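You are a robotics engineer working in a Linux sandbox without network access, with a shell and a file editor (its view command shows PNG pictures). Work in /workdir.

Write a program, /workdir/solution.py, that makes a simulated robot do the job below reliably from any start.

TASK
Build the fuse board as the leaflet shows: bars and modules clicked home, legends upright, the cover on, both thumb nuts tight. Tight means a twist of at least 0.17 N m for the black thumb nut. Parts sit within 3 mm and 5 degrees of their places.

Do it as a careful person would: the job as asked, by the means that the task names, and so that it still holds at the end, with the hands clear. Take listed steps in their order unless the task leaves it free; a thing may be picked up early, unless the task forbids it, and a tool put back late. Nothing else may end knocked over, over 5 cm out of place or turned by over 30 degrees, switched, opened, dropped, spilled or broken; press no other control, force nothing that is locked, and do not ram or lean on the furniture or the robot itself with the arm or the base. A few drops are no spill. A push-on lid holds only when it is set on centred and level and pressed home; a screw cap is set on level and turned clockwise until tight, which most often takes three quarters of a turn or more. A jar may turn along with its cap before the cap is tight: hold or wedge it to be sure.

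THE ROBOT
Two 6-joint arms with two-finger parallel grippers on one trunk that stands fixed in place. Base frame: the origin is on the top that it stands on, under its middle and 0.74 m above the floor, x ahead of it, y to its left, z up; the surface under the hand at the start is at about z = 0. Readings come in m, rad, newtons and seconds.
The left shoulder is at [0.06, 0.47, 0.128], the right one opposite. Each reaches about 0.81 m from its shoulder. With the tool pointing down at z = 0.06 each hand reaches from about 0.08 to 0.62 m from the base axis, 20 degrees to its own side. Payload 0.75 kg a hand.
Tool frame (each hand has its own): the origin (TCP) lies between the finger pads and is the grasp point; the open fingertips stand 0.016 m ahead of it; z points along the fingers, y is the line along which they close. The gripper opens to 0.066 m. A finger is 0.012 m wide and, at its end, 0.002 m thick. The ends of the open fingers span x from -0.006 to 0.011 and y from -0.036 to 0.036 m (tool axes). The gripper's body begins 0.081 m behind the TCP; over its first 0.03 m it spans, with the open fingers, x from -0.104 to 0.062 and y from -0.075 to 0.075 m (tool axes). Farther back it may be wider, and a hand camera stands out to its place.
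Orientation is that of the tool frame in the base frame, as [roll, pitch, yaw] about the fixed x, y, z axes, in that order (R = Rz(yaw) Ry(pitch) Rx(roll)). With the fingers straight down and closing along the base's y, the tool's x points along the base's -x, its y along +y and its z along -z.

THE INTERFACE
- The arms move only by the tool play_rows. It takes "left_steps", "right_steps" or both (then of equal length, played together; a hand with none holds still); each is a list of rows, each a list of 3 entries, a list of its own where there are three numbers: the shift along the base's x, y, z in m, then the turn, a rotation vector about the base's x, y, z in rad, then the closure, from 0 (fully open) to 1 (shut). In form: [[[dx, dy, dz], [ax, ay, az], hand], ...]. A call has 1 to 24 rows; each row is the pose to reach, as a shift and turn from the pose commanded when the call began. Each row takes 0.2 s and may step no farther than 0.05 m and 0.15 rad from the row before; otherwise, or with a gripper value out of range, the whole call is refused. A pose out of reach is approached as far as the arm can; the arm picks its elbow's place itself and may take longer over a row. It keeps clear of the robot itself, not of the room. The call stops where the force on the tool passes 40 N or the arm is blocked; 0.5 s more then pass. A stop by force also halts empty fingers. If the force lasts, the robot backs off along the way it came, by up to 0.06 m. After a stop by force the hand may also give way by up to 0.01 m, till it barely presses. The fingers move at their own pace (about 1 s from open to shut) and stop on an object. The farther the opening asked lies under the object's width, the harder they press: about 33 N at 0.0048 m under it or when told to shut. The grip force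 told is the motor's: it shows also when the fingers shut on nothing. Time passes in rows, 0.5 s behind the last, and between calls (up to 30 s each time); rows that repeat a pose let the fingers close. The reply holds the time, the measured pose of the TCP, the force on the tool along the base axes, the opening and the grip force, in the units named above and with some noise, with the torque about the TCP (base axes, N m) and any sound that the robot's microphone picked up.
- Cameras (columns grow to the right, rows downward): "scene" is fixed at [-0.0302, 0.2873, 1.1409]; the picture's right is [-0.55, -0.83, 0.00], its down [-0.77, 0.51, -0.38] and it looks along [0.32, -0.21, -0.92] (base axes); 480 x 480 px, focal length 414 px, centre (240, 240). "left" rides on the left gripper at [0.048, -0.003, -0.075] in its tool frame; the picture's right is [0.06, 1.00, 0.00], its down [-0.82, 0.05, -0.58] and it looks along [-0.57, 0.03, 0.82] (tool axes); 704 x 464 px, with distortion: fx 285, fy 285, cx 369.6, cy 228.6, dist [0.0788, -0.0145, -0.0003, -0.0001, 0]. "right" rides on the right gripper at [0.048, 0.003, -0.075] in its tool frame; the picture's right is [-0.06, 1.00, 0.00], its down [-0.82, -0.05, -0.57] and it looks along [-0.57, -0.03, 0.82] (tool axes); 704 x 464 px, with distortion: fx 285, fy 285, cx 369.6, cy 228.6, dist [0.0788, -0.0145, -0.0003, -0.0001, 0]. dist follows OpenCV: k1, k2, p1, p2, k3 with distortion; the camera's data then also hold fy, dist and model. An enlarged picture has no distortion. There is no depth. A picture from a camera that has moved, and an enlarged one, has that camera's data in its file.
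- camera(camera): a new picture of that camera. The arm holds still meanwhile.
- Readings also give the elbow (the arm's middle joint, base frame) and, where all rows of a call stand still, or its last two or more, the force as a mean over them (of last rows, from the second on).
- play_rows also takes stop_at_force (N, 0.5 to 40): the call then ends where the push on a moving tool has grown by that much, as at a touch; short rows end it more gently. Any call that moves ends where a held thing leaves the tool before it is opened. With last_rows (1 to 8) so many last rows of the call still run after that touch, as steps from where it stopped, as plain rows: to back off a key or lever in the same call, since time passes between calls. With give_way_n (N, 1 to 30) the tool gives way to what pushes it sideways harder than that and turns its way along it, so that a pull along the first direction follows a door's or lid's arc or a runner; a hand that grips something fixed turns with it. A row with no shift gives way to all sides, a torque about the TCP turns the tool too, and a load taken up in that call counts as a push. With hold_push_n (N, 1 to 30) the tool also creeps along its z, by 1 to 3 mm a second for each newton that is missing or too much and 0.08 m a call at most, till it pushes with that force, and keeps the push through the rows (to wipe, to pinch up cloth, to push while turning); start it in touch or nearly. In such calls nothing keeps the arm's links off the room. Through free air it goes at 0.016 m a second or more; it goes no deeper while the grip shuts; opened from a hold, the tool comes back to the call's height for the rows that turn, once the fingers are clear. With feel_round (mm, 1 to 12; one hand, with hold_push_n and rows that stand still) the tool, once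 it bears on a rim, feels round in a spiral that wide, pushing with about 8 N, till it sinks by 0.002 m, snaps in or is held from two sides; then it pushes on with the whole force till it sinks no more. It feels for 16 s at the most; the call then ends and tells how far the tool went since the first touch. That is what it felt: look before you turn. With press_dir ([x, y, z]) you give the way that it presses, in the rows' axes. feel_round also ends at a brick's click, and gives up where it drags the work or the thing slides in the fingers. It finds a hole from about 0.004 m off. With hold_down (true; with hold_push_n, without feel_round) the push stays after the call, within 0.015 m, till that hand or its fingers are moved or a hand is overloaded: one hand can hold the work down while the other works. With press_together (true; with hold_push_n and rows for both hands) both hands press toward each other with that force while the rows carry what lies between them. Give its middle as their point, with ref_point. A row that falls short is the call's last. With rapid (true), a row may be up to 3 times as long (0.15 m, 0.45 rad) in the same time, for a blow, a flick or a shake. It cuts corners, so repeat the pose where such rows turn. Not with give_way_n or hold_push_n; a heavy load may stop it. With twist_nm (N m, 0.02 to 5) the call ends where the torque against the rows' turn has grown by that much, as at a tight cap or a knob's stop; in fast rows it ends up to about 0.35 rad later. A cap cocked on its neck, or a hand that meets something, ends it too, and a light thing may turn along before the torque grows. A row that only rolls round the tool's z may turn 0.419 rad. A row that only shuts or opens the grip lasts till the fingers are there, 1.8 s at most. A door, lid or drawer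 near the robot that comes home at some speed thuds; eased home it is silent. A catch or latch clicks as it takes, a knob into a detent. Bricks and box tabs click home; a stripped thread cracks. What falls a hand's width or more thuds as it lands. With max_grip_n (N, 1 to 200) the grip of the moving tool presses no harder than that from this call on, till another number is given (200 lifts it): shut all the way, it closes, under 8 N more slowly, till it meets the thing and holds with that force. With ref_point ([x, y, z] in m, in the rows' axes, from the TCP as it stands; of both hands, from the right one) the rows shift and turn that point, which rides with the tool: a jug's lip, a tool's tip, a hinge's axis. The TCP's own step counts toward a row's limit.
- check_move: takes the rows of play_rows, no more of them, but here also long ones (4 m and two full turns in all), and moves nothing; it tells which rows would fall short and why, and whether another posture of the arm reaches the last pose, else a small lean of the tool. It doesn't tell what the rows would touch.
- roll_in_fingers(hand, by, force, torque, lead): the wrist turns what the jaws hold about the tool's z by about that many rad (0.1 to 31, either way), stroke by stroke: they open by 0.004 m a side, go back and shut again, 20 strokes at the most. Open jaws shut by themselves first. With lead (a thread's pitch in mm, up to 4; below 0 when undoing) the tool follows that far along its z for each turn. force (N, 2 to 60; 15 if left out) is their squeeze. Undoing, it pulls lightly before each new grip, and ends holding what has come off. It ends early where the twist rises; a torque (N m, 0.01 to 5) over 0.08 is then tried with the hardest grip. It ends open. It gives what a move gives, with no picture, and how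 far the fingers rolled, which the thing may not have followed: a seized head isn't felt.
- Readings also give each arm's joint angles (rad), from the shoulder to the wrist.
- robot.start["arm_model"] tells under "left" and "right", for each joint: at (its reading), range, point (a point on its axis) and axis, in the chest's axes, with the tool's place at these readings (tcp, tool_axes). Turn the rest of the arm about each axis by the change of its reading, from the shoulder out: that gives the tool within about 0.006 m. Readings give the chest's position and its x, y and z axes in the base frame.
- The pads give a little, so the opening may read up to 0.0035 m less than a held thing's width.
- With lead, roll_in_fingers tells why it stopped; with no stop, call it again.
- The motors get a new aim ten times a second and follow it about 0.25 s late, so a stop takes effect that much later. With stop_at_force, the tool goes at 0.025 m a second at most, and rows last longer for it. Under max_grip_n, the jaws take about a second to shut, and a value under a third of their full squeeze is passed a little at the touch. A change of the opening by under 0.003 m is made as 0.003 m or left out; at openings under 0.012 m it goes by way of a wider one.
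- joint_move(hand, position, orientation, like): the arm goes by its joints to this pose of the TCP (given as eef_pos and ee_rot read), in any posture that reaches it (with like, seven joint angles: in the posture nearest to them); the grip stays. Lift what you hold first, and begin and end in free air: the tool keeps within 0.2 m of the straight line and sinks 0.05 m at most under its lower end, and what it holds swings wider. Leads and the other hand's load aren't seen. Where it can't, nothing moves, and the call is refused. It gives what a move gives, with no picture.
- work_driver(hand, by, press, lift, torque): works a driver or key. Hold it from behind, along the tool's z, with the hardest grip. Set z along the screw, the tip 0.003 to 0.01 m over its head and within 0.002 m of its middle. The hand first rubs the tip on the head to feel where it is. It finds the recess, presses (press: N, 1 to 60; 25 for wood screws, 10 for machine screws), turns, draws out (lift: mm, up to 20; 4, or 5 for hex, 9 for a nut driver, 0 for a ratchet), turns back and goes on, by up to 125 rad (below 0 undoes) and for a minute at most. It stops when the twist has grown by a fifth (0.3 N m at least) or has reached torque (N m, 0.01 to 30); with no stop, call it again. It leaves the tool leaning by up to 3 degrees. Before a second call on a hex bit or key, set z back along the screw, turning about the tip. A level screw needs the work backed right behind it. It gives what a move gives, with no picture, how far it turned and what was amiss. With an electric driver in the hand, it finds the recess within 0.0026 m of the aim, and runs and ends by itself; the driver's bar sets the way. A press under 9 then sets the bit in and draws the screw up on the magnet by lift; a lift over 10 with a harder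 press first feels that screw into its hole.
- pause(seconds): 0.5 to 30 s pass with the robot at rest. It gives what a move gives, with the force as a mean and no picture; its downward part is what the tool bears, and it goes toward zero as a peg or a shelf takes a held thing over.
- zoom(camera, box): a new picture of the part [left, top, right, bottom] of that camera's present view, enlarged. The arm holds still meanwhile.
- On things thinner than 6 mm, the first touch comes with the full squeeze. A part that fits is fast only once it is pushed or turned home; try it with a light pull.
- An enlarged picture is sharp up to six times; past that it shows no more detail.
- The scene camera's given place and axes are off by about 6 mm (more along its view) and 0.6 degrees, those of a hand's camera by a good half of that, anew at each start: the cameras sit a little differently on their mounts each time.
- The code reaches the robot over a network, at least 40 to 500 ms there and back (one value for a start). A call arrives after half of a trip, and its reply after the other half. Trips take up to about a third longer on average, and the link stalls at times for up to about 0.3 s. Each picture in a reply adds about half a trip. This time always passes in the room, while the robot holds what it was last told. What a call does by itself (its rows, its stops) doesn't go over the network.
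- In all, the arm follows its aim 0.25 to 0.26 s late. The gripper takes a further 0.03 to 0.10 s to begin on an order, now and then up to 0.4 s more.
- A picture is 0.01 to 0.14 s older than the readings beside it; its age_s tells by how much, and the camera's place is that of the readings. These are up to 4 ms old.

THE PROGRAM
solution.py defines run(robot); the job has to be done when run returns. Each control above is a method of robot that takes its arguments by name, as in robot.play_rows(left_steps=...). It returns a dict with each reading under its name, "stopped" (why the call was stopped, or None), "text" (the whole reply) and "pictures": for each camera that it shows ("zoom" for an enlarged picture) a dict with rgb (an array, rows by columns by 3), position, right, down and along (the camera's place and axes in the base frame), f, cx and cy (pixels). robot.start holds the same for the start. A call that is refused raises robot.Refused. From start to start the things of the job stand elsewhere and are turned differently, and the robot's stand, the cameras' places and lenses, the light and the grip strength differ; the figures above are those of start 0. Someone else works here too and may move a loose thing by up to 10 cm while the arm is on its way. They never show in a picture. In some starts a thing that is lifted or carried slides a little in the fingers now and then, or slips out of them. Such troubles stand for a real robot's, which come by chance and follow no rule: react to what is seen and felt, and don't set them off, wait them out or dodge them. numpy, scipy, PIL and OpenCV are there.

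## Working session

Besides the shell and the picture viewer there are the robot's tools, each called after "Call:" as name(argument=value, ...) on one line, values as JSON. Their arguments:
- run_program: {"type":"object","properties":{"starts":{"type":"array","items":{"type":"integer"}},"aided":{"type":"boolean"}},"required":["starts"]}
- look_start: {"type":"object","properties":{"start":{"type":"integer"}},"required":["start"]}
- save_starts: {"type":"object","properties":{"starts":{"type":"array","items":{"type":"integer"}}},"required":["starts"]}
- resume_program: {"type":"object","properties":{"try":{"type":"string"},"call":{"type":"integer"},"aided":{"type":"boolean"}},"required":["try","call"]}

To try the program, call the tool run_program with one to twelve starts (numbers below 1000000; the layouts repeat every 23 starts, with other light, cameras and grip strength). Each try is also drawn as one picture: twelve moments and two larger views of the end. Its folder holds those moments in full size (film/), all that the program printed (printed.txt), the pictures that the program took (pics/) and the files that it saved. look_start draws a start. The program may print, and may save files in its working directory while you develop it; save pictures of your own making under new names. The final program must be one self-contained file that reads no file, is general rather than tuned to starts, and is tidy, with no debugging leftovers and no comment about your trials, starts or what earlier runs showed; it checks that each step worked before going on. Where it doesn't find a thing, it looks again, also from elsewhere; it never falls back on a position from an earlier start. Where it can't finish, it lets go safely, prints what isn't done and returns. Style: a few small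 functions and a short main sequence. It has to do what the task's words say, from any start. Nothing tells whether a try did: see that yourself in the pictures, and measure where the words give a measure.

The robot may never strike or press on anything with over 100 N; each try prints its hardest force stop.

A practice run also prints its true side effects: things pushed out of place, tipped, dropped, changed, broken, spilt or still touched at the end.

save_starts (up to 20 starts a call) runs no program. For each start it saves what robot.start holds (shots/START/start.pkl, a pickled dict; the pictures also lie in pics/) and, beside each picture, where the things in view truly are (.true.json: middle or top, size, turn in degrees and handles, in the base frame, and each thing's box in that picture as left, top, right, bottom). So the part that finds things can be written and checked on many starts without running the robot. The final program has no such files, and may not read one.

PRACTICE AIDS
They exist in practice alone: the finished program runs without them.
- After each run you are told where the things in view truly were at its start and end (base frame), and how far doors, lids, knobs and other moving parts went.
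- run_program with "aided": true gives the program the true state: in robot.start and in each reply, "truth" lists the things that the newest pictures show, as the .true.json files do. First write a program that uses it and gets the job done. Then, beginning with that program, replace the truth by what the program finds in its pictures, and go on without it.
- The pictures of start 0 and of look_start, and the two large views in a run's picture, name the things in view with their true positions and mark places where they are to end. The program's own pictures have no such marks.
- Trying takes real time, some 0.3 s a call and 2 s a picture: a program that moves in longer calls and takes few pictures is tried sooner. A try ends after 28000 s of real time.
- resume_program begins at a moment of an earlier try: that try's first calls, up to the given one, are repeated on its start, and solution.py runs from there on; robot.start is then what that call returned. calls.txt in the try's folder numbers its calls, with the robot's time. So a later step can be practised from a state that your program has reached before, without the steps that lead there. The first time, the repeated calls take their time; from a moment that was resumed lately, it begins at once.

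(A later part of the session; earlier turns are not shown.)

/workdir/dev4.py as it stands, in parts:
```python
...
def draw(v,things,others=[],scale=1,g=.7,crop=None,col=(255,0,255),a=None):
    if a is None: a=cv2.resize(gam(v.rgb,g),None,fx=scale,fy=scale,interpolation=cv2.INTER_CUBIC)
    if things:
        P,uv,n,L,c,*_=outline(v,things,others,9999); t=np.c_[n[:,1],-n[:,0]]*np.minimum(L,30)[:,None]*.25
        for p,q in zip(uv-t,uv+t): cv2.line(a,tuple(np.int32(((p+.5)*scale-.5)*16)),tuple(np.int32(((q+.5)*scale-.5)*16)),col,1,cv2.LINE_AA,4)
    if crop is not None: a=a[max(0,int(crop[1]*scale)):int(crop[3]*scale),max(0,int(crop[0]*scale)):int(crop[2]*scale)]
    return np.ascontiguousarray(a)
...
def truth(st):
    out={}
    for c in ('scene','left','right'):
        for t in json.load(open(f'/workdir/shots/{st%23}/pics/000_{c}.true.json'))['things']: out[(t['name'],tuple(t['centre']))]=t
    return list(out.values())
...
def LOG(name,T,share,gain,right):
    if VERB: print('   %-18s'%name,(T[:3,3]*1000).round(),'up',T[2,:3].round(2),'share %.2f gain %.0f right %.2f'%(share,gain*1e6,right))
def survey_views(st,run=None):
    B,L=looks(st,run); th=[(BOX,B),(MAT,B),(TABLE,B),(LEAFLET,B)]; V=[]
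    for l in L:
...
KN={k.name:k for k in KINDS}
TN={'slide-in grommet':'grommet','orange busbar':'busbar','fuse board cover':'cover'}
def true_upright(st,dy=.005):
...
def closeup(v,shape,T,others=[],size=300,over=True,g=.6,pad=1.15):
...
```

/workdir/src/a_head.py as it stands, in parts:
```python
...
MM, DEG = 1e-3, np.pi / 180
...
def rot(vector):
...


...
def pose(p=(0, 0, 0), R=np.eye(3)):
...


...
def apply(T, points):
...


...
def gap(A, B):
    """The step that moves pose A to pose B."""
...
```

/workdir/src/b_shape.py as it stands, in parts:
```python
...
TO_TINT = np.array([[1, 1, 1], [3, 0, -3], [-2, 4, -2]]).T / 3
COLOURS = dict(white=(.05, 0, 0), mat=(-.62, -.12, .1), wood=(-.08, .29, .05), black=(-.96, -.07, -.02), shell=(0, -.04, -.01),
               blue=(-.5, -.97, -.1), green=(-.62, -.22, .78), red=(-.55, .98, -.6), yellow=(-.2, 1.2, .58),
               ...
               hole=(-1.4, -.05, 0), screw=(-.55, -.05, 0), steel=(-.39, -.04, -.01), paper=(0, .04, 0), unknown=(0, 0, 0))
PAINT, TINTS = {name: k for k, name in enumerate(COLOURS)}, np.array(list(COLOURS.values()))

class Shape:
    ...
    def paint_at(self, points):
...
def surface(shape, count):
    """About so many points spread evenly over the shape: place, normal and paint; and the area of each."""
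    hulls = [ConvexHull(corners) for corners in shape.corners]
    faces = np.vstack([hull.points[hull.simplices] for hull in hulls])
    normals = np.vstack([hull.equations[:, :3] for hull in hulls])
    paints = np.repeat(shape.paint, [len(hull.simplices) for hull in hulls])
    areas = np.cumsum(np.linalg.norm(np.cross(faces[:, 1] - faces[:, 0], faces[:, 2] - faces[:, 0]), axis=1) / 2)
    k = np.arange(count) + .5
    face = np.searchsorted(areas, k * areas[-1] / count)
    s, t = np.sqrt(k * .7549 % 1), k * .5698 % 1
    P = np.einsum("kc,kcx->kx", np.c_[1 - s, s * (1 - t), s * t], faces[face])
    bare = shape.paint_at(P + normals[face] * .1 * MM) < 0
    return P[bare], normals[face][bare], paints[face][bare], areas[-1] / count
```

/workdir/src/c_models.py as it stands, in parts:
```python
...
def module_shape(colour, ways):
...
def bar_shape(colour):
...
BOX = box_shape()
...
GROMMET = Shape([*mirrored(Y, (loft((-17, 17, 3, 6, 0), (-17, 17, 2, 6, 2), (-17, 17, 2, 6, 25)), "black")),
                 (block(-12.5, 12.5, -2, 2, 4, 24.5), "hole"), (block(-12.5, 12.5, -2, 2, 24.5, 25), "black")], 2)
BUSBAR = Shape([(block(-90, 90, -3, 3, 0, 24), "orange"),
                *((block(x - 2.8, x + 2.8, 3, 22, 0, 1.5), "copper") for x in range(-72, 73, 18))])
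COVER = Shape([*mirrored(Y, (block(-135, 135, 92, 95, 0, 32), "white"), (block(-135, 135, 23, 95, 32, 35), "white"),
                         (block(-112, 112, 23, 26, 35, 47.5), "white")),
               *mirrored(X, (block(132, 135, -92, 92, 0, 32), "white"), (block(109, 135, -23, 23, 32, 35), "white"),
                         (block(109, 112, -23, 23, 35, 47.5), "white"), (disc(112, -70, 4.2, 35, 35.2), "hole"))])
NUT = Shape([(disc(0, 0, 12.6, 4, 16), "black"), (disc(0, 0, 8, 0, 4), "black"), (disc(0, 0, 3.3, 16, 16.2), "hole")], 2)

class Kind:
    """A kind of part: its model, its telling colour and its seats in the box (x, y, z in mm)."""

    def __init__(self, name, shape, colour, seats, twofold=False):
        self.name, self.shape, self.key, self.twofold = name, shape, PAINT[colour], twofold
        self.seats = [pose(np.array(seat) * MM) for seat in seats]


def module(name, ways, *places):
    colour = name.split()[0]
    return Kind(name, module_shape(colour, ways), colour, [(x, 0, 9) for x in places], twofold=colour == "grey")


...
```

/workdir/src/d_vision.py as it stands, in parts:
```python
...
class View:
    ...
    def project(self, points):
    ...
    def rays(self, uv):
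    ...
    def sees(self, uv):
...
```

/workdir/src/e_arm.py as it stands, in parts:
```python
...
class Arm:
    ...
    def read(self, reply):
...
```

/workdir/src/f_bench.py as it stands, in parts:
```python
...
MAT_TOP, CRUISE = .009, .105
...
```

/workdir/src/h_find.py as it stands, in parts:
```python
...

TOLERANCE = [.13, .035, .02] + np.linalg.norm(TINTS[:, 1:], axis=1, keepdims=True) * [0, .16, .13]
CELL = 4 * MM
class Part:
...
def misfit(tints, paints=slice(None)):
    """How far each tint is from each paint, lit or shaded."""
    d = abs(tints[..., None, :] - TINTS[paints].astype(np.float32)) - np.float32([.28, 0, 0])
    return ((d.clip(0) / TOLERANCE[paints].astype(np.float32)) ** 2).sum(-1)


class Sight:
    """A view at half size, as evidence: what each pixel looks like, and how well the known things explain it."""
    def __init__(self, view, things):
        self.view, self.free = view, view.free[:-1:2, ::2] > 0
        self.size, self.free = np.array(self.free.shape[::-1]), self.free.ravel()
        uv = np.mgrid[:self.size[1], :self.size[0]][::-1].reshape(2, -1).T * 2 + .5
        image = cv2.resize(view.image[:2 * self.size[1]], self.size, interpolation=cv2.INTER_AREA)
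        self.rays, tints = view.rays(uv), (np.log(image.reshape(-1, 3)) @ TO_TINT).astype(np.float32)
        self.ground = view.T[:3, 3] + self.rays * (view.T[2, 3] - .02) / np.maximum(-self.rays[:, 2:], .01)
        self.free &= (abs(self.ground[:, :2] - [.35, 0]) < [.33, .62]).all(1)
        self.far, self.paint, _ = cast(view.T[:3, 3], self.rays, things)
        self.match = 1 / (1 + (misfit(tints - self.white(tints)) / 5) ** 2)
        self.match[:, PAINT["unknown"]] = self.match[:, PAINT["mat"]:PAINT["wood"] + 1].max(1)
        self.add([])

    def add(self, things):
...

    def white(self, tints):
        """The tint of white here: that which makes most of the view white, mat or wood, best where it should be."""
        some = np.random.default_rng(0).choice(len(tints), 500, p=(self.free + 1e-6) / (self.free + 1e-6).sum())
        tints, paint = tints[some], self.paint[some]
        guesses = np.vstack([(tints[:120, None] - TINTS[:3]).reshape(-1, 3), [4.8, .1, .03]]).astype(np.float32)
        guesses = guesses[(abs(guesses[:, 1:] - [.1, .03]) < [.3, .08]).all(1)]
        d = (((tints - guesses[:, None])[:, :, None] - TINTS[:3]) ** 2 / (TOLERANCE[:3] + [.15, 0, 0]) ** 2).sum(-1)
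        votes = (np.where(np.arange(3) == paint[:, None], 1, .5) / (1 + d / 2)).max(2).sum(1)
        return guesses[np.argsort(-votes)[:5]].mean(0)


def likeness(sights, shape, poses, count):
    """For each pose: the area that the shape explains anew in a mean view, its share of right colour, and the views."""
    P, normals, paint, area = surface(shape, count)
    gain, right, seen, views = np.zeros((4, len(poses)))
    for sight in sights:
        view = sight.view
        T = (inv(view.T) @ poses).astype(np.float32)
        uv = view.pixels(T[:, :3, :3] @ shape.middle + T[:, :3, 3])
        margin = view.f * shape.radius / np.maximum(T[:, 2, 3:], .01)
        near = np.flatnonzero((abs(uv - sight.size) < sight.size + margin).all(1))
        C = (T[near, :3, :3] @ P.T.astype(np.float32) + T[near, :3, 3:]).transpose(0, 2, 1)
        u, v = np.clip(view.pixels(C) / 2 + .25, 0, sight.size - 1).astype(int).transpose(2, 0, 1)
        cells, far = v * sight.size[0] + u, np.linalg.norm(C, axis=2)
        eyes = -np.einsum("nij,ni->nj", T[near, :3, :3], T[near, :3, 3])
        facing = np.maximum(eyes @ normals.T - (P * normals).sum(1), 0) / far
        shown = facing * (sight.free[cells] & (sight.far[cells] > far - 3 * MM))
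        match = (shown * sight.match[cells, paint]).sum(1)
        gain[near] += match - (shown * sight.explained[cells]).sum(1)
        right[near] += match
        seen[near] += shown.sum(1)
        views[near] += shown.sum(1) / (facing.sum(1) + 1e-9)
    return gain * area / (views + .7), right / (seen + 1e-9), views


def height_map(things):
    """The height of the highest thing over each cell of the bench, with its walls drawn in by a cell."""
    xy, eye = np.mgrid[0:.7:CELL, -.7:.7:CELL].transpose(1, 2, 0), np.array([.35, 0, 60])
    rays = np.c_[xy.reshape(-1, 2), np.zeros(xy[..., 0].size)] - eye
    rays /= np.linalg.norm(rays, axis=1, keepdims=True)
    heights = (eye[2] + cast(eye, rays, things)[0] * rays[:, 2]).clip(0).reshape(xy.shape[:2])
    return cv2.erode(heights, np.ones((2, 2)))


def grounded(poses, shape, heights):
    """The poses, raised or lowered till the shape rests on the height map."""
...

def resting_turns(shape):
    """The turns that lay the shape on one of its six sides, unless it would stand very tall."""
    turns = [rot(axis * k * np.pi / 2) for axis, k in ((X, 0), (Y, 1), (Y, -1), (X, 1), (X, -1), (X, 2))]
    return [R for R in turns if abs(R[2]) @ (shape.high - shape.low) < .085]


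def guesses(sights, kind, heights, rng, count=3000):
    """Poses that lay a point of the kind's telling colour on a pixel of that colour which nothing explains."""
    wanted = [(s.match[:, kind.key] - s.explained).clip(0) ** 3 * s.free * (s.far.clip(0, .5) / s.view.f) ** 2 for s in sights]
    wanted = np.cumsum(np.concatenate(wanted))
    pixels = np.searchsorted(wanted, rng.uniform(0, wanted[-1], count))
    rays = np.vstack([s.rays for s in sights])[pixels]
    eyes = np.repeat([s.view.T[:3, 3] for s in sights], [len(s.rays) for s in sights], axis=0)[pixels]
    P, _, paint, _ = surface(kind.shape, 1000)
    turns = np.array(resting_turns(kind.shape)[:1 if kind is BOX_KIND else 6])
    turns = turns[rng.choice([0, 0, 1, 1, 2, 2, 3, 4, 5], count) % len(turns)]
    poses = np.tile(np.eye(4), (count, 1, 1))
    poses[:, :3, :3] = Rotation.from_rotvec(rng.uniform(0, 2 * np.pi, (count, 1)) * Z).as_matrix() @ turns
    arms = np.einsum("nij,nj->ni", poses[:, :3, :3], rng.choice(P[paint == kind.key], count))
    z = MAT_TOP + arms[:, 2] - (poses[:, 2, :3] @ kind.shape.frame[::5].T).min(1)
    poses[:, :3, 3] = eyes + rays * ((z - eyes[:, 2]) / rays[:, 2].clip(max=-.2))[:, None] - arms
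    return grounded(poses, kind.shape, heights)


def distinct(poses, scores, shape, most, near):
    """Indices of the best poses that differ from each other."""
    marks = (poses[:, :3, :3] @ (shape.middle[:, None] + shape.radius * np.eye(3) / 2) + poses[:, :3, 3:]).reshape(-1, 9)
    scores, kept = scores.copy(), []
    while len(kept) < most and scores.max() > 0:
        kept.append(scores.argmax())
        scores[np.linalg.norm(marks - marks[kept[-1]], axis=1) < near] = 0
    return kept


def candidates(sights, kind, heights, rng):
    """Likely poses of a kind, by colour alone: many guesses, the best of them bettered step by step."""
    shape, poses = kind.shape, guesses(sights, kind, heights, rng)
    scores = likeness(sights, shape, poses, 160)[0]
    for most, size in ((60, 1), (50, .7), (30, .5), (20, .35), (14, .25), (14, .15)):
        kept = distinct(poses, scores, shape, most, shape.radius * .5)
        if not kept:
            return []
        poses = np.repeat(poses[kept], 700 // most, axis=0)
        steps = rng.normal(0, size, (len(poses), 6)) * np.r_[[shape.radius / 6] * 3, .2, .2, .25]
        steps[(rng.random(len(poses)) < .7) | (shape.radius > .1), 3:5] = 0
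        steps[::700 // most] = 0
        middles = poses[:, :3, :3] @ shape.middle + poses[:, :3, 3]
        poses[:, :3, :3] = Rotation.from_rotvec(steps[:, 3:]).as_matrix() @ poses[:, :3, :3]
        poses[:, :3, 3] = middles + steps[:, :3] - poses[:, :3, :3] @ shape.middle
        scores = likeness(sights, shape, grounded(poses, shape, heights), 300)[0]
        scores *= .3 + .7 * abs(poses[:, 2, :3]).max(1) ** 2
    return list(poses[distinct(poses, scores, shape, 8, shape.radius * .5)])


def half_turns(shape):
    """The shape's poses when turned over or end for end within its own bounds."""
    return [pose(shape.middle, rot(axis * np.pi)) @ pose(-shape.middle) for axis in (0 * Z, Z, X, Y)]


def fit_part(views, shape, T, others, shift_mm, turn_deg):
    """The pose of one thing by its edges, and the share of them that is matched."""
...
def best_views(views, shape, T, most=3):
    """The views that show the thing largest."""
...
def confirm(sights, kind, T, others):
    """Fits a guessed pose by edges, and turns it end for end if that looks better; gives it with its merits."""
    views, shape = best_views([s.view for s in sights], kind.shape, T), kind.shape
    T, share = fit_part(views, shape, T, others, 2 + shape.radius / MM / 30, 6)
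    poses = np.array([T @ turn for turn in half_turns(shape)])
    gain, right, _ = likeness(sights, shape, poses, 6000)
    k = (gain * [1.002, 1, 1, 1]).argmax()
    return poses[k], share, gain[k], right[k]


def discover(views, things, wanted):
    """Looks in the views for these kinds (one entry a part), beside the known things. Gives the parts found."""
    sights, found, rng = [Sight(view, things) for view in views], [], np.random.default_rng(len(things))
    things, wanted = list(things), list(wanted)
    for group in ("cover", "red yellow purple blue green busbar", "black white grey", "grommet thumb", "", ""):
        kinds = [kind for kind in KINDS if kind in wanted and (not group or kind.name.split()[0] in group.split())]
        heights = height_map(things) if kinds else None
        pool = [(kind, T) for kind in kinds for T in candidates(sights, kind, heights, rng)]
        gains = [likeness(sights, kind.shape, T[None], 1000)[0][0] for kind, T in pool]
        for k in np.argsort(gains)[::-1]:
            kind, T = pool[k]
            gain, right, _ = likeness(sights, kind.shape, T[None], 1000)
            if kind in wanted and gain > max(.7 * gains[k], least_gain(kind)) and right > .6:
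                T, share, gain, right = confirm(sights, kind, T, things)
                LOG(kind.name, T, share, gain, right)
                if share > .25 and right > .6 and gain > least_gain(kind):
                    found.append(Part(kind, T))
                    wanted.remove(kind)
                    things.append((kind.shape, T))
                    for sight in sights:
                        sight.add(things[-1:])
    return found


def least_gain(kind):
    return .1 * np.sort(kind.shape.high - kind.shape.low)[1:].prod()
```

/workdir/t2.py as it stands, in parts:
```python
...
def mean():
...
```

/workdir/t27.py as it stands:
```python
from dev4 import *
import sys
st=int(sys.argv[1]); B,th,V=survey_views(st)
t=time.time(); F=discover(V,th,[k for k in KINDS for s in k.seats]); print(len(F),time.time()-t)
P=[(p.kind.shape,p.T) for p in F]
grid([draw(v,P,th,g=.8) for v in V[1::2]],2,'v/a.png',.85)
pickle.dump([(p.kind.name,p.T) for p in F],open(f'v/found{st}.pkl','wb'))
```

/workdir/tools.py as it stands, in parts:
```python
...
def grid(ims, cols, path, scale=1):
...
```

```bash
cd /workdir; python - <<'E'
p='src/b_shape.py'; s=open(p).read()
a=s.index("COLOURS = "); b=s.index("PAINT, TINTS")
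s=s[:a]+'''COLOURS = dict(white=(.03, 0, 0), mat=(-.84, -.12, .12), wood=(-.24, .32, .06), black=(-1.26, -.04, -.02),
               shell=(-.3, -.03, .01), blue=(-.72, -1.03, -.09), green=(-.85, -.2, .88), red=(-.65, 1.08, -.63),
               yellow=(-.5, 1.36, .67), purple=(-.68, -.29, -.68), orange=(-.75, 1.13, .02), copper=(-1.1, 1, -.05),
               brass=(-.67, .66, .2), grey=(-.42, -.05, 0), hole=(-1.9, -.04, 0), screw=(-.97, -.02, 0),
               steel=(-.54, -.04, 0), paper=(-.2, .07, 0), unknown=(0, 0, 0))
'''+s[b:]
open(p,'w').write(s)
p='src/c_models.py'; s=open(p).read()
s=s.replace('''    colour = name.split()[0]
''','''    colour = name.split()[0].replace("white", "shell")
''')
open(p,'w').write(s)
p='src/h_find.py'; s=open(p).read()
s=s.replace("[.13, .035, .02] +","[.14, .04, .021] +").replace("np.float32([.28, 0, 0])","np.float32([.36, 0, 0])")
s=s.replace("np.log(image.reshape(-1, 3))","np.log(image.reshape(-1, 3) - 6)")
s=s.replace('''        self.ground = view.T[:3, 3] + self.rays * (view.T[2, 3] - .02) / np.maximum(-self.rays[:, 2:], .01)
        self.free &= (abs(self.ground[:, :2] - [.35, 0]) < [.33, .62]).all(1)
''','''        ground = view.T[:3, 3] + self.rays * (view.T[2, 3] - .02) / np.maximum(-self.rays[:, 2:], .01)
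        self.free &= (abs(ground[:, :2] - [.35, .03]) < [.33, .58]).all(1)
''')
s=s.replace('''def likeness(sights, shape, poses, count):
    """For each pose: the area that the shape explains anew in a mean view, its share of right colour, and the views."""
    P, normals, paint, area = surface(shape, count)
    gain, right, seen, views = np.zeros((4, len(poses)))
    for sight in sights:
        view = sight.view
''','''def likeness(sights, kind, poses, count):
    """For each pose: the area that a part there would explain anew, and the share of it that has the right colour."""
    shape = kind.shape
    P, normals, paint, area = surface(shape, count)
    sums, classes = np.zeros((4, len(poses), 2)), np.c_[np.ones(len(P)), paint == kind.key].astype(np.float32)
    for sight in sights:
        view = sight.view
''')
a=s.index("        match = (shown * sight.match"); b=s.index("def height_map")
s=s[:a]+'''        sums[:, near] += np.array([shown * sight.match[cells, paint], shown * sight.explained[cells], shown,
                                   shown / (facing.sum(1, keepdims=True) + 1e-9)]) @ classes
    match, explained, seen, views = sums
    right = match / (seen + 1e-6)
    return (match - explained)[:, 0] * area / (views[:, 0] + .7) * right[:, 1] * right[:, 0], right.min(1)


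'''+s[b:]
s=s.replace('''    wanted = [(s.match[:, kind.key] - s.explained).clip(0) ** 3 * s.free * (s.far.clip(0, .5) / s.view.f) ** 2 for s in sights]
    wanted = np.cumsum(np.concatenate(wanted))
''','''    wanted = np.cumsum(np.concatenate([sight.novel(kind) for sight in sights]))
''')
s=s.replace('''    def white(self''','''    def novel(self, kind):
        """How much each pixel hints at an unknown part of this kind; wide patches count for less."""
        hint = ((self.match[:, kind.key] - self.explained).clip(0) ** 3 * self.free).reshape(self.size[::-1])
        pixel = self.view.T[2, 3] / self.view.f * 2
        hint = cv2.blur(hint, (3, 3)) * hint
        return (hint * pixel ** 2 / (cv2.blur(hint, (int(3 * kind.shape.radius / pixel) + 1,) * 2) + .03)).ravel()

    def white(self''')
s=s.replace('''    marks = (poses[:, :3, :3] @ (shape.middle[:, None] + shape.radius * np.eye(3) / 2) + poses[:, :3, 3:]).reshape(-1, 9)
    scores, kept = scores.copy(), []
    while len(kept) < most and scores.max() > 0:
        kept.append(scores.argmax())
        scores[np.linalg.norm(marks - marks[kept[-1]], axis=1) < near] = 0
    return kept
''','''    middles, scores, kept = poses[:, :3, :3] @ shape.middle + poses[:, :3, 3], scores.copy(), []
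    while len(kept) < most and scores.max() > 0:
        k = scores.argmax()
        far = np.linalg.norm(middles - middles[k], axis=1) / shape.radius
        alike = abs((poses[:, :3, :3] * poses[k, :3, :3]).sum(1)).min(1) > .9
        scores *= np.where(far > 1, 1, np.where(alike & (far < .3), 0, .82))
        kept.append(k)
    return kept
''').replace("def distinct(poses, scores, shape, most, near):","def distinct(poses, scores, shape, most):").replace(", shape.radius * .5)",")")
s=s.replace("likeness(sights, shape, poses, 160)","likeness(sights, kind, poses, 200)").replace("likeness(sights, shape, grounded","likeness(sights, kind, grounded").replace("gain, right, _ = likeness(sights, shape, poses, 6000)","gain, right = likeness(sights, kind, poses, 6000)")
s=s.replace("likeness(sights, kind.shape, T[None], 1000)","likeness(sights, kind, T[None], 1000)").replace("gain, right, _ = likeness","gain, right = likeness")
s=s.replace("and right > .6:","and right > .5:").replace("share > .25 and right > .6","share > .3 and right > .5")
s=s.replace("return .1 * np.sort","return .07 * np.sort")
open(p,'w').write(s)
E
OMP_NUM_THREADS=1 python t27.py 5
```

```text
   cover              [298. 376.  71.] up [-0.    0.09 -1.  ] share 0.29 gain 21523 right 0.87
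   cover              [292. 418.  63.] up [ 0.   -0.16 -0.99] share 0.27 gain 15644 right 0.81
   cover              [283. 514.   7.] up [-0.02 -0.    1.  ] share 0.24 gain 7020 right 0.72
   cover              [310. 341.  10.] up [-0.01 -0.24  0.97] share 0.32 gain 7697 right 0.69
   red main switch    [ 142. -186.   21.] up [0.99 0.11 0.03] share 0.39 gain 2674 right 0.85
   busbar             [ 480. -278.   10.] up [-0.01 -0.01  1.  ] share 0.43 gain 1454 right 0.80
   purple breaker     [ 245. -215.    8.] up [0.   0.01 1.  ] share 0.65 gain 1015 right 0.76
   yellow breaker     [ 245. -313.    8.] up [0. 0. 1.] share 0.57 gain 1003 right 0.81
   green earth bar    [462. -34.  16.] up [-0.   -1.   -0.01] share 0.39 gain 767 right 0.77
   green breaker      [ 370. -215.    8.] up [0.   0.01 1.  ] share 0.59 gain 669 right 0.70
   blue neutral bar   [469.  82.  16.] up [ 0.01 -1.   -0.08] share 0.51 gain 580 right 0.71
   blue breaker       [ 245. -362.    8.] up [-0.  0.  1.] share 0.62 gain 735 right 0.73
   blue breaker       [ 370. -264.    8.] up [0.   0.01 1.  ] share 0.58 gain 684 right 0.73
   purple breaker     [ 370. -362.    8.] up [ 0.01 -0.01  1.  ] share 0.51 gain 514 right 0.69
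   grey blank         [ 227. -389.   21.] up [ 0.98  0.02 -0.19] share 0.37 gain 2688 right 0.94
   white trip switch  [ 326. -150.   49.] up [-0.01 -1.    0.08] share 0.36 gain 1492 right 0.83
   black breaker      [ 370. -313.    7.] up [0.   0.02 1.  ] share 0.54 gain 689 right 0.72
   thumb nut          [540. 313.  20.] up [-0.03  0.08 -1.  ] share 0.24 gain 234 right 0.80
   grommet            [549. 322.   6.] up [0.05 1.   0.03] share 0.51 gain 289 right 0.69
   thumb nut          [482. 251.  25.] up [ 0.01  0.98 -0.21] share 0.39 gain 169 right 0.82
   grommet            [ 146. -415.    9.] up [ 0.19 -0.97  0.14] share 0.28 gain 33 right 0.38
   grommet            [ 148. -422.    5.] up [ 0.13 -0.98  0.12] share 0.18 gain 11 right 0.28
   grommet            [ 138. -439.    7.] up [-0.01 -0.99 -0.15] share 0.35 gain 53 right 0.49
   thumb nut          [ 443. -148.   23.] up [ 0.98  0.03 -0.17] share 0.37 gain 122 right 0.73
   grommet            [312. 201.  34.] up [0.24 0.14 0.96] share 0.22 gain 90 right 0.61
   grommet            [144. 523.   5.] up [-0.11  0.98  0.13] share 0.34 gain 91 right 0.58
   grommet            [ 537. -563.   25.] up [ 0.05 -0.17 -0.98] share 0.26 gain 50 right 0.58
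   grommet            [ 551. -561.   24.] up [-0.02 -0.03 -1.  ] share 0.19 gain 48 right 0.58
   grommet            [ 164. -435.    7.] up [ 0.11  0.99 -0.06] share 0.20 gain 21 right 0.33
   grommet            [ 163. -492.    5.] up [-0.1  -0.98  0.16] share 0.51 gain 41 right 0.52
   grommet            [322. 202.  49.] up [-0.98  0.18 -0.06] share 0.20 gain 125 right 0.59
   grommet            [ 533. -568.    8.] up [-0.41  0.87  0.27] share 0.41 gain 44 right 0.52
   grommet            [ 165. -434.   16.] up [-0.97 -0.16  0.16] share 0.27 gain 44 right 0.51
   grommet            [322. 203.  50.] up [ 0.99 -0.13 -0.05] share 0.16 gain 123 right 0.59
   grommet            [ 542. -566.   13.] up [ 0.41 -0.9  -0.13] share 0.39 gain 38 right 0.51
   grommet            [ 160. -434.   12.] up [ 0.24  0.94 -0.25] share 0.16 gain 14 right 0.30
   grommet            [ 149. -489.    5.] up [ 0.09 -1.    0.05] share 0.25 gain 26 right 0.50
   grommet            [ 148. -495.    7.] up [-0.12  0.99 -0.05] share 0.33 gain 79 right 0.72
   grommet            [ 533. -565.   11.] up [ 0.38 -0.92 -0.03] share 0.11 gain 66 right 0.68
19 17.4767484664917
```

```bash
cd /workdir; cat > t30.py <<'E'
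from dev4 import *
ims=[]
for st in (5,0):
    B,th,V=survey_views(st); P=true_upright(st); th2=th+[(k.shape,T) for k,T in P if k.name=='cover']; S=[Sight(v,th2) for v in V]
    for k,T in P:
        if k.name=='grommet':
            vs=best_views(V,k.shape,T); T2,sh=fit_part(vs,k.shape,T,th2,2,2); g,r=likeness(S,k,T2[None],3000)
            print(st,gap(T,T2)/U,round(sh,2),g*1e6,r,[ '%.2f'%likeness([s],k,T2[None],3000)[1][0] for s in S if s.view.sees(s.view.project(T2[None,:3,3]))[0]])
            ims+=[closeup(vs[0],k.shape,T2,th2,230,g=.5,over=False),closeup(vs[0],k.shape,T2,th2,230,g=.5)]
grid(ims,6,'v/a.png',1)
E
OMP_NUM_THREADS=1 python t30.py
```

```text
5 [ 0.4   0.49 -0.59  0.25 -0.35  0.06] 0.57 [51.73] [0.58] ['0.59', '0.74', '0.45']
5 [-0.29 -1.92 -0.35 -3.89  0.5   0.13] 0.34 [180.63] [0.72] ['0.63', '0.71', '0.67', '0.81', '0.76']
5 [ 0.09  0.36 -0.23  0.12  0.07 -0.16] 0.56 [164.43] [0.7] ['0.67', '0.63', '0.71', '0.76', '0.77', '0.66']
0 [ 0.23  0.48 -0.68  0.21 -0.48 -0.  ] 0.49 [29.51] [0.52] ['0.52', '0.67', '0.42']
0 [ 0.05  0.61 -0.48  1.21 -0.7   0.52] 0.44 [171.22] [0.76] ['0.71', '0.84', '0.86', '0.65']
0 [ 0.08  0.07  0.    0.32 -0.47 -0.32] 0.43 [60.6] [0.48] ['0.27', '0.53', '0.66', '0.78', '0.28', '0.29', '0.43']
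```

View /workdir/v/a.png

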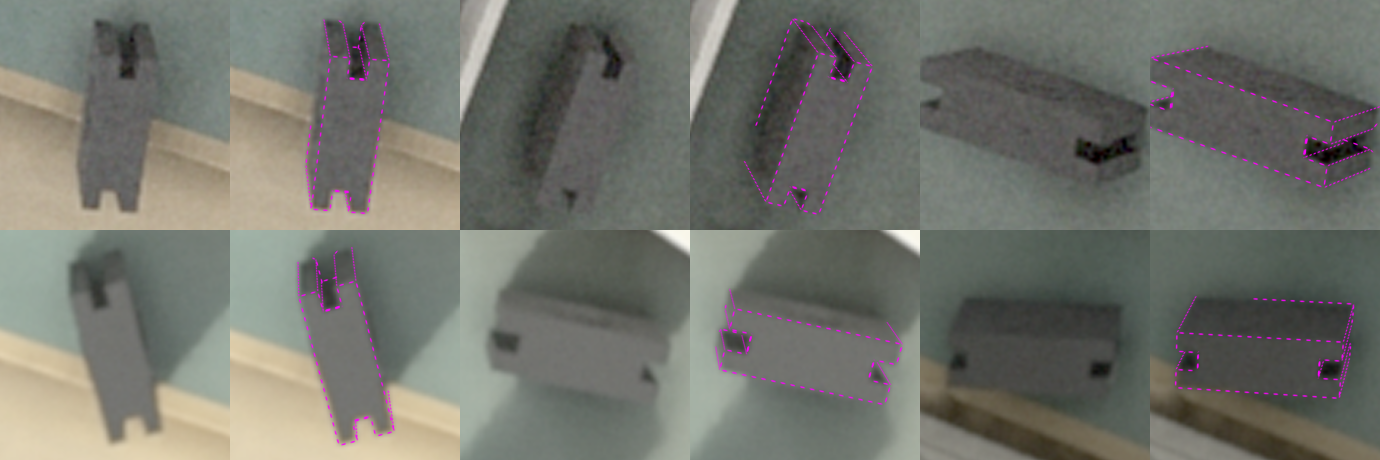

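```bash
cd /workdir; python - <<'E'
p='src/b_shape.py'; s=open(p).read()
s=s.replace('''    bare = shape.paint_at(P + normals[face] * .1 * MM) < 0
''','''    bare = np.all([shape.paint_at(P + normals[face] * out * MM) < 0 for out in (.1, 5)], axis=0)
''')
open(p,'w').write(s)
p='src/c_models.py'; s=open(p).read()
a=s.index("class Kind")
s=s[:a]+'''UPRIGHT, ON_X, ON_Y, UPSIDE_DOWN = ([rot(axis * a * DEG) for a in angles] for axis, angles in
                                    ((X, [0]), (Y, [90, -90]), (X, [90, -90]), (X, [180])))


class Kind:
    """A kind of part: its model, its telling colour, the ways it likes to rest and its seats in the box (in mm)."""

    def __init__(self, name, shape, colour, rests, seats, twofold=False):
        self.name, self.shape, self.key, self.rests, self.twofold = name, shape, PAINT[colour], rests, twofold
        self.seats = [pose(np.array(seat) * MM) for seat in seats]


def module(name, ways, *places):
    colour = name.split()[0].replace("white", "shell")
    return Kind(name, module_shape(colour, ways), colour, UPRIGHT + ON_X, [(x, 0, 9) for x in places], colour == "grey")


BOX_KIND = Kind("box", BOX, "white", UPRIGHT, [])
KINDS = [Kind("grommet", GROMMET, "black", UPRIGHT + ON_Y[:1], [(x, 93.5, 3) for x in (-90, -30, 30, 90)], True),
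         Kind("blue neutral bar", bar_shape("blue"), "blue", UPRIGHT + ON_Y[:1], [(-58, 61, 3)], True),
         Kind("green earth bar", bar_shape("green"), "green", UPRIGHT + ON_Y[:1], [(58, 61, 3)], True),
         Kind("busbar", BUSBAR, "orange", UPRIGHT + ON_Y, [(0, -52, 3)]),
         module("red main switch", 2, -90), module("white trip switch", 2, -54), module("black breaker", 1, -27),
         module("purple breaker", 1, -9, 9), module("yellow breaker", 1, 27), module("blue breaker", 1, 45, 63),
         module("green breaker", 1, 81), module("grey blank", 1, 99),
         Kind("cover", COVER, "white", UPRIGHT, [(0, 0, 29)]),
         Kind("thumb nut", NUT, "black", UPRIGHT, [(-112, -70, 64), (112, -70, 64)], True)]
'''
open(p,'w').write(s)
p='src/h_find.py'; s=open(p).read()
a=s.index("    def novel"); b=s.index("    def white")
s=s[:a]+'''    def hints(self, kind, size):
        """How much each pixel hints at the middle of an unknown patch of the kind's colour; wide patches count for less."""
        hint = ((self.match[:, kind.key] - self.explained).clip(0) ** 2 * self.free).reshape(self.size[::-1])
        pixel = self.view.T[2, 3] / self.view.f * 2
        middle, around = (cv2.blur(hint, (int(k * size / pixel) + 1,) * 2) for k in (1, 5))
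        return (middle ** 3 * pixel ** 2 / (around + .01)).ravel()

'''+s[b:]
s=s.replace("* right[:, 1] * right[:, 0], right.min(1)","* right[:, 1], right.min(1)")
a=s.index("def resting_turns"); b=s.index("def distinct")
s=s[:a]+'''def guesses(sights, kind, rests, heights, rng, count=8000):
    """Resting poses that lay the kind's telling colour on patches of that colour which nothing explains."""
    P, _, paint, _ = surface(kind.shape, 1000)
    P = P[paint == kind.key]
    hints = np.cumsum(np.concatenate([sight.hints(kind, 2 * np.median(P.std(0))) for sight in sights]))
    pixels = np.searchsorted(hints, rng.uniform(0, hints[-1], count))
    rays = np.vstack([s.rays for s in sights])[pixels]
    eyes = np.repeat([s.view.T[:3, 3] for s in sights], [len(s.rays) for s in sights], axis=0)[pixels]
    poses = np.tile(np.eye(4), (count, 1, 1))
    poses[:, :3, :3] = Rotation.from_rotvec(rng.uniform(0, 2 * np.pi, (count, 1)) * Z).as_matrix() @ rng.choice(rests, count)
    marks = P.mean(0) + (rng.choice(P, count) - P.mean(0)) * rng.random((count, 1))
    marks = np.einsum("nij,nj->ni", poses[:, :3, :3], marks)
    z = MAT_TOP + marks[:, 2] - (poses[:, 2, :3] @ kind.shape.frame[::5].T).min(1)
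    poses[:, :3, 3] = eyes + rays * ((z - eyes[:, 2]) / rays[:, 2].clip(max=-.2))[:, None] - marks
    return grounded(poses, kind.shape, heights)


'''+s[b:]
a=s.index("def candidates"); b=s.index("def half_turns")
s=s[:a]+'''def candidates(sights, kind, rests, heights, rng):
    """Likely poses of a kind, by colour alone: many guesses, the best of them bettered step by step."""
    shape, poses = kind.shape, guesses(sights, kind, rests, heights, rng)
    scores = likeness(sights, kind, poses, 200)[0]
    for most, size in ((120, 1), (90, .8), (60, .6), (40, .4), (30, .3), (24, .2)):
        kept = distinct(poses, scores, shape, most)
        if not kept:
            return []
        poses = np.repeat(poses[kept], 1200 // most, axis=0)
        steps = rng.normal(0, size, (len(poses), 6)) * np.r_[[shape.radius / 7] * 3, .2, .2, .2]
        steps[(rng.random(len(poses)) < .7) | (shape.radius > .1), 3:5] = 0
        steps[::1200 // most] = 0
        middles = poses[:, :3, :3] @ shape.middle + poses[:, :3, 3]
        poses[:, :3, :3] = Rotation.from_rotvec(steps[:, 3:]).as_matrix() @ poses[:, :3, :3]
        poses[:, :3, 3] = middles + steps[:, :3] - poses[:, :3, :3] @ shape.middle
        scores = likeness(sights, kind, grounded(poses, shape, heights), 300)[0] * level(poses)
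    return list(poses[distinct(poses, scores, shape, 8 + 4 * len(kind.seats))])


def level(poses):
    """Less than 1 for poses that lean."""
    return 1 - .5 * np.arccos(abs(poses[..., 2, :3]).max(-1).clip(0, 1))


'''+s[b:]
a=s.index("def discover"); 
s=s[:a]+'''def choose(sights, pool, things, wanted):
    """Takes from a pool of (kind, pose) those that hold up, the most deserving first."""
    queue = [[np.inf, kind, T, None] for kind, T in pool]
    while queue:
        entry = queue.pop(np.argmax([entry[0] for entry in queue]))
        merit, kind, T, share = entry
        gain, right = np.ravel(likeness(sights, kind, T[None], 2000))
        if kind not in wanted or right < .5 or gain < .05 * np.sort(kind.shape.high - kind.shape.low)[1:].prod():
            continue
        now = gain * level(T) * (share or .6) ** 2
        if now < .9 * merit:
            queue.append([now, kind, T, share])
        elif share is None:
            T, share = confirm(sights, kind, T, things)
            LOG(kind.name, T, share, gain, right)
            queue += [[np.inf, kind, T, share]] * int(share > .3)
        else:
            LOG("=> " + kind.name, T, share, gain, right)
            wanted.remove(kind)
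            things.append((kind.shape, T))
            for sight in sights:
                sight.add(things[-1:])
            yield Part(kind, T)


def discover(views, things, wanted):
    """Looks in the views for these kinds (one entry a part), beside the known things. Gives the parts found."""
    sights, found, rng = [Sight(view, things) for view in views], [], np.random.default_rng(len(things))
    things, wanted = list(things), list(wanted)
    for turn, colours in enumerate(("white", "red yellow purple blue green orange", "shell grey", "black", None, None)):
        kinds = [kind for kind in dict.fromkeys(wanted) if not colours or kind.key in map(PAINT.get, colours.split())]
        heights, pool = height_map(things) if kinds else None, []
        for kind in kinds:
            rests = kind.rests + (ON_X + ON_Y + UPSIDE_DOWN) * (turn == 5 and kind.shape.radius < .08)
            pool += [(kind, T) for T in candidates(sights, kind, rests, heights, rng)]
        found += choose(sights, pool, things, wanted)
    return found
'''
s=s.replace('''    gain, right = likeness(sights, kind, poses, 6000)
    k = (gain * [1.002, 1, 1, 1]).argmax()
    return poses[k], share, gain[k], right[k]
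''','''    return poses[(likeness(sights, kind, poses, 8000)[0] * [1.001, 1, 1, 1]).argmax()], share
''').replace("gives it with its merits","gives the share matched too")
open(p,'w').write(s)
E
cat > t27.py <<'E'
from dev4 import *
import dev4,sys
out=[]
def LOG2(name,T,share,gain,right):
    if name.startswith('=>') or len(sys.argv)==2: out.append('%-21s%s up %s sh %.2f g %.0f r %.2f'%(name,(T[:3,3]*1000).round(),T[2,:3].round(1),share,gain*1e6,right))
dev4.LOG=LOG2
for st in map(int,sys.argv[1:]):
    B,th,V=survey_views(st); out.clear()
    t=time.time(); F=discover(V,th,[k for k in KINDS for s in k.seats]); print('start',st,len(F),round(time.time()-t))
    tr=[(KN[TN.get(t['name'],t['name'])],np.array(t['centre'])+[0,B[1,3]-.043,0],t) for t in truth(st)]
    acc=[o for o in out if o.startswith('=>')]
    if len(sys.argv)==2: print('\n'.join(out))
    for p,o in zip(F,acc):
        c=[(np.linalg.norm(apply(p.T,k.shape.middle)-x),t) for k,x,t in tr if k is p.kind]
        if not c: print('  ?',o); continue
        d,t=min(c,key=lambda a:a[0]); tilt=np.degrees(np.arccos(np.clip(p.T[2,2],-1,1))); yaw=(np.degrees(np.arctan2(p.T[1,0],p.T[0,0]))-t['yaw']+180)%360-180
        if p.kind.twofold: yaw=(yaw+90)%180-90
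        if d>.006 or abs(tilt-t['tilt'])>6 or (t['tilt']<1 and abs(yaw)>5): print('  BAD',o,round(d*1000),round(tilt),t['tilt'],round(yaw))
    miss=[k.name for k in KINDS if sum(p.kind is k for p in F)<len(k.seats)]
    if miss: print('  missing',miss)
    P=[(p.kind.shape,p.T) for p in F]
    grid([draw(v,P,th,g=.8) for v in V[1::2]],2,'v/a.png',.85)
    pickle.dump([(p.kind.name,p.T) for p in F],open(f'v/found{st}.pkl','wb'))
E
export OMP_NUM_THREADS=1; python t27.py 5 0 4 1 > v/o1.txt & python t27.py 2 9 13 20 > v/o2.txt; wait; cat v/o1.txt v/o2.txt
```

```text
start 5 20 24
  ? => green breaker     [ 370. -215.    8.] up [0. 0. 1.] sh 0.59 g 912 r 0.72
  BAD => busbar            [ 485. -295.    9.] up [-0. -0.  1.] sh 0.46 g 1475 r 0.75 15 1 0 0
  BAD => blue neutral bar  [469.  82.  16.] up [ 0.  -1.  -0.1] sh 0.51 g 810 r 0.72 3 96 90 0
  ? => grey blank        [ 227. -389.   21.] up [ 1.   0.  -0.2] sh 0.37 g 2851 r 0.93
  ? => thumb nut         [ 454. -143.    9.] up [ 0. -0.  1.] sh 0.62 g 178 r 0.71
  ? => thumb nut         [362. 207.   9.] up [0.1 0.1 1. ] sh 0.36 g 245 r 0.79
start 2 20 24
  ? => green breaker     [ 370. -215.    9.] up [-0.  0.  1.] sh 0.50 g 829 r 0.70
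  BAD => busbar            [ 526. -288.    2.] up [ 0.1 -0.   1. ] sh 0.31 g 1081 r 0.68 8 4 5 0
  ? => grey blank        [ 245. -264.    8.] up [0. 0. 1.] sh 0.62 g 1615 r 0.94
  ? => thumb nut         [465. -86.  25.] up [ 0. -0. -1.] sh 0.58 g 177 r 0.68
  ? => thumb nut         [475. 190.  25.] up [ 0.  0. -1.] sh 0.50 g 223 r 0.74Traceback (most recent call last):
  File "/workdir/t27.py", line 9, in <module>
    t=time.time(); F=discover(V,th,[k for k in KINDS for s in k.seats]); print('start',st,len(F),round(time.time()-t))
                     ~~~~~~~~^^^^^^^^^^^^^^^^^^^^^^^^^^^^^^^^^^^^^^^^^^
  File "/workdir/src/h_find.py", line 213, in discover
    rests = kind.rests + (ON_X + ON_Y + UPSIDE_DOWN) * (turn == 5 and kind.shape.radius < .08)
                         ~~~~~~~~~~~~~~~~~~~~~~~~~~~~^~~~~~~~~~~~~~~~~~~~~~~~~~~~~~~~~~~~~~~~~
TypeError: can't multiply sequence by non-int of type 'numpy.bool'
Traceback (most recent call last):
  File "/workdir/t27.py", line 9, in <module>
    t=time.time(); F=discover(V,th,[k for k in KINDS for s in k.seats]); print('start',st,len(F),round(time.time()-t))
                     ~~~~~~~~^^^^^^^^^^^^^^^^^^^^^^^^^^^^^^^^^^^^^^^^^^
  File "/workdir/src/h_find.py", line 213, in discover
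    rests = kind.rests + (ON_X + ON_Y + UPSIDE_DOWN) * (turn == 5 and kind.shape.radius < .08)
                         ~~~~~~~~~~~~~~~~~~~~~~~~~~~~^~~~~~~~~~~~~~~~~~~~~~~~~~~~~~~~~~~~~~~~~
TypeError: can't multiply sequence by non-int of type 'numpy.bool'
```

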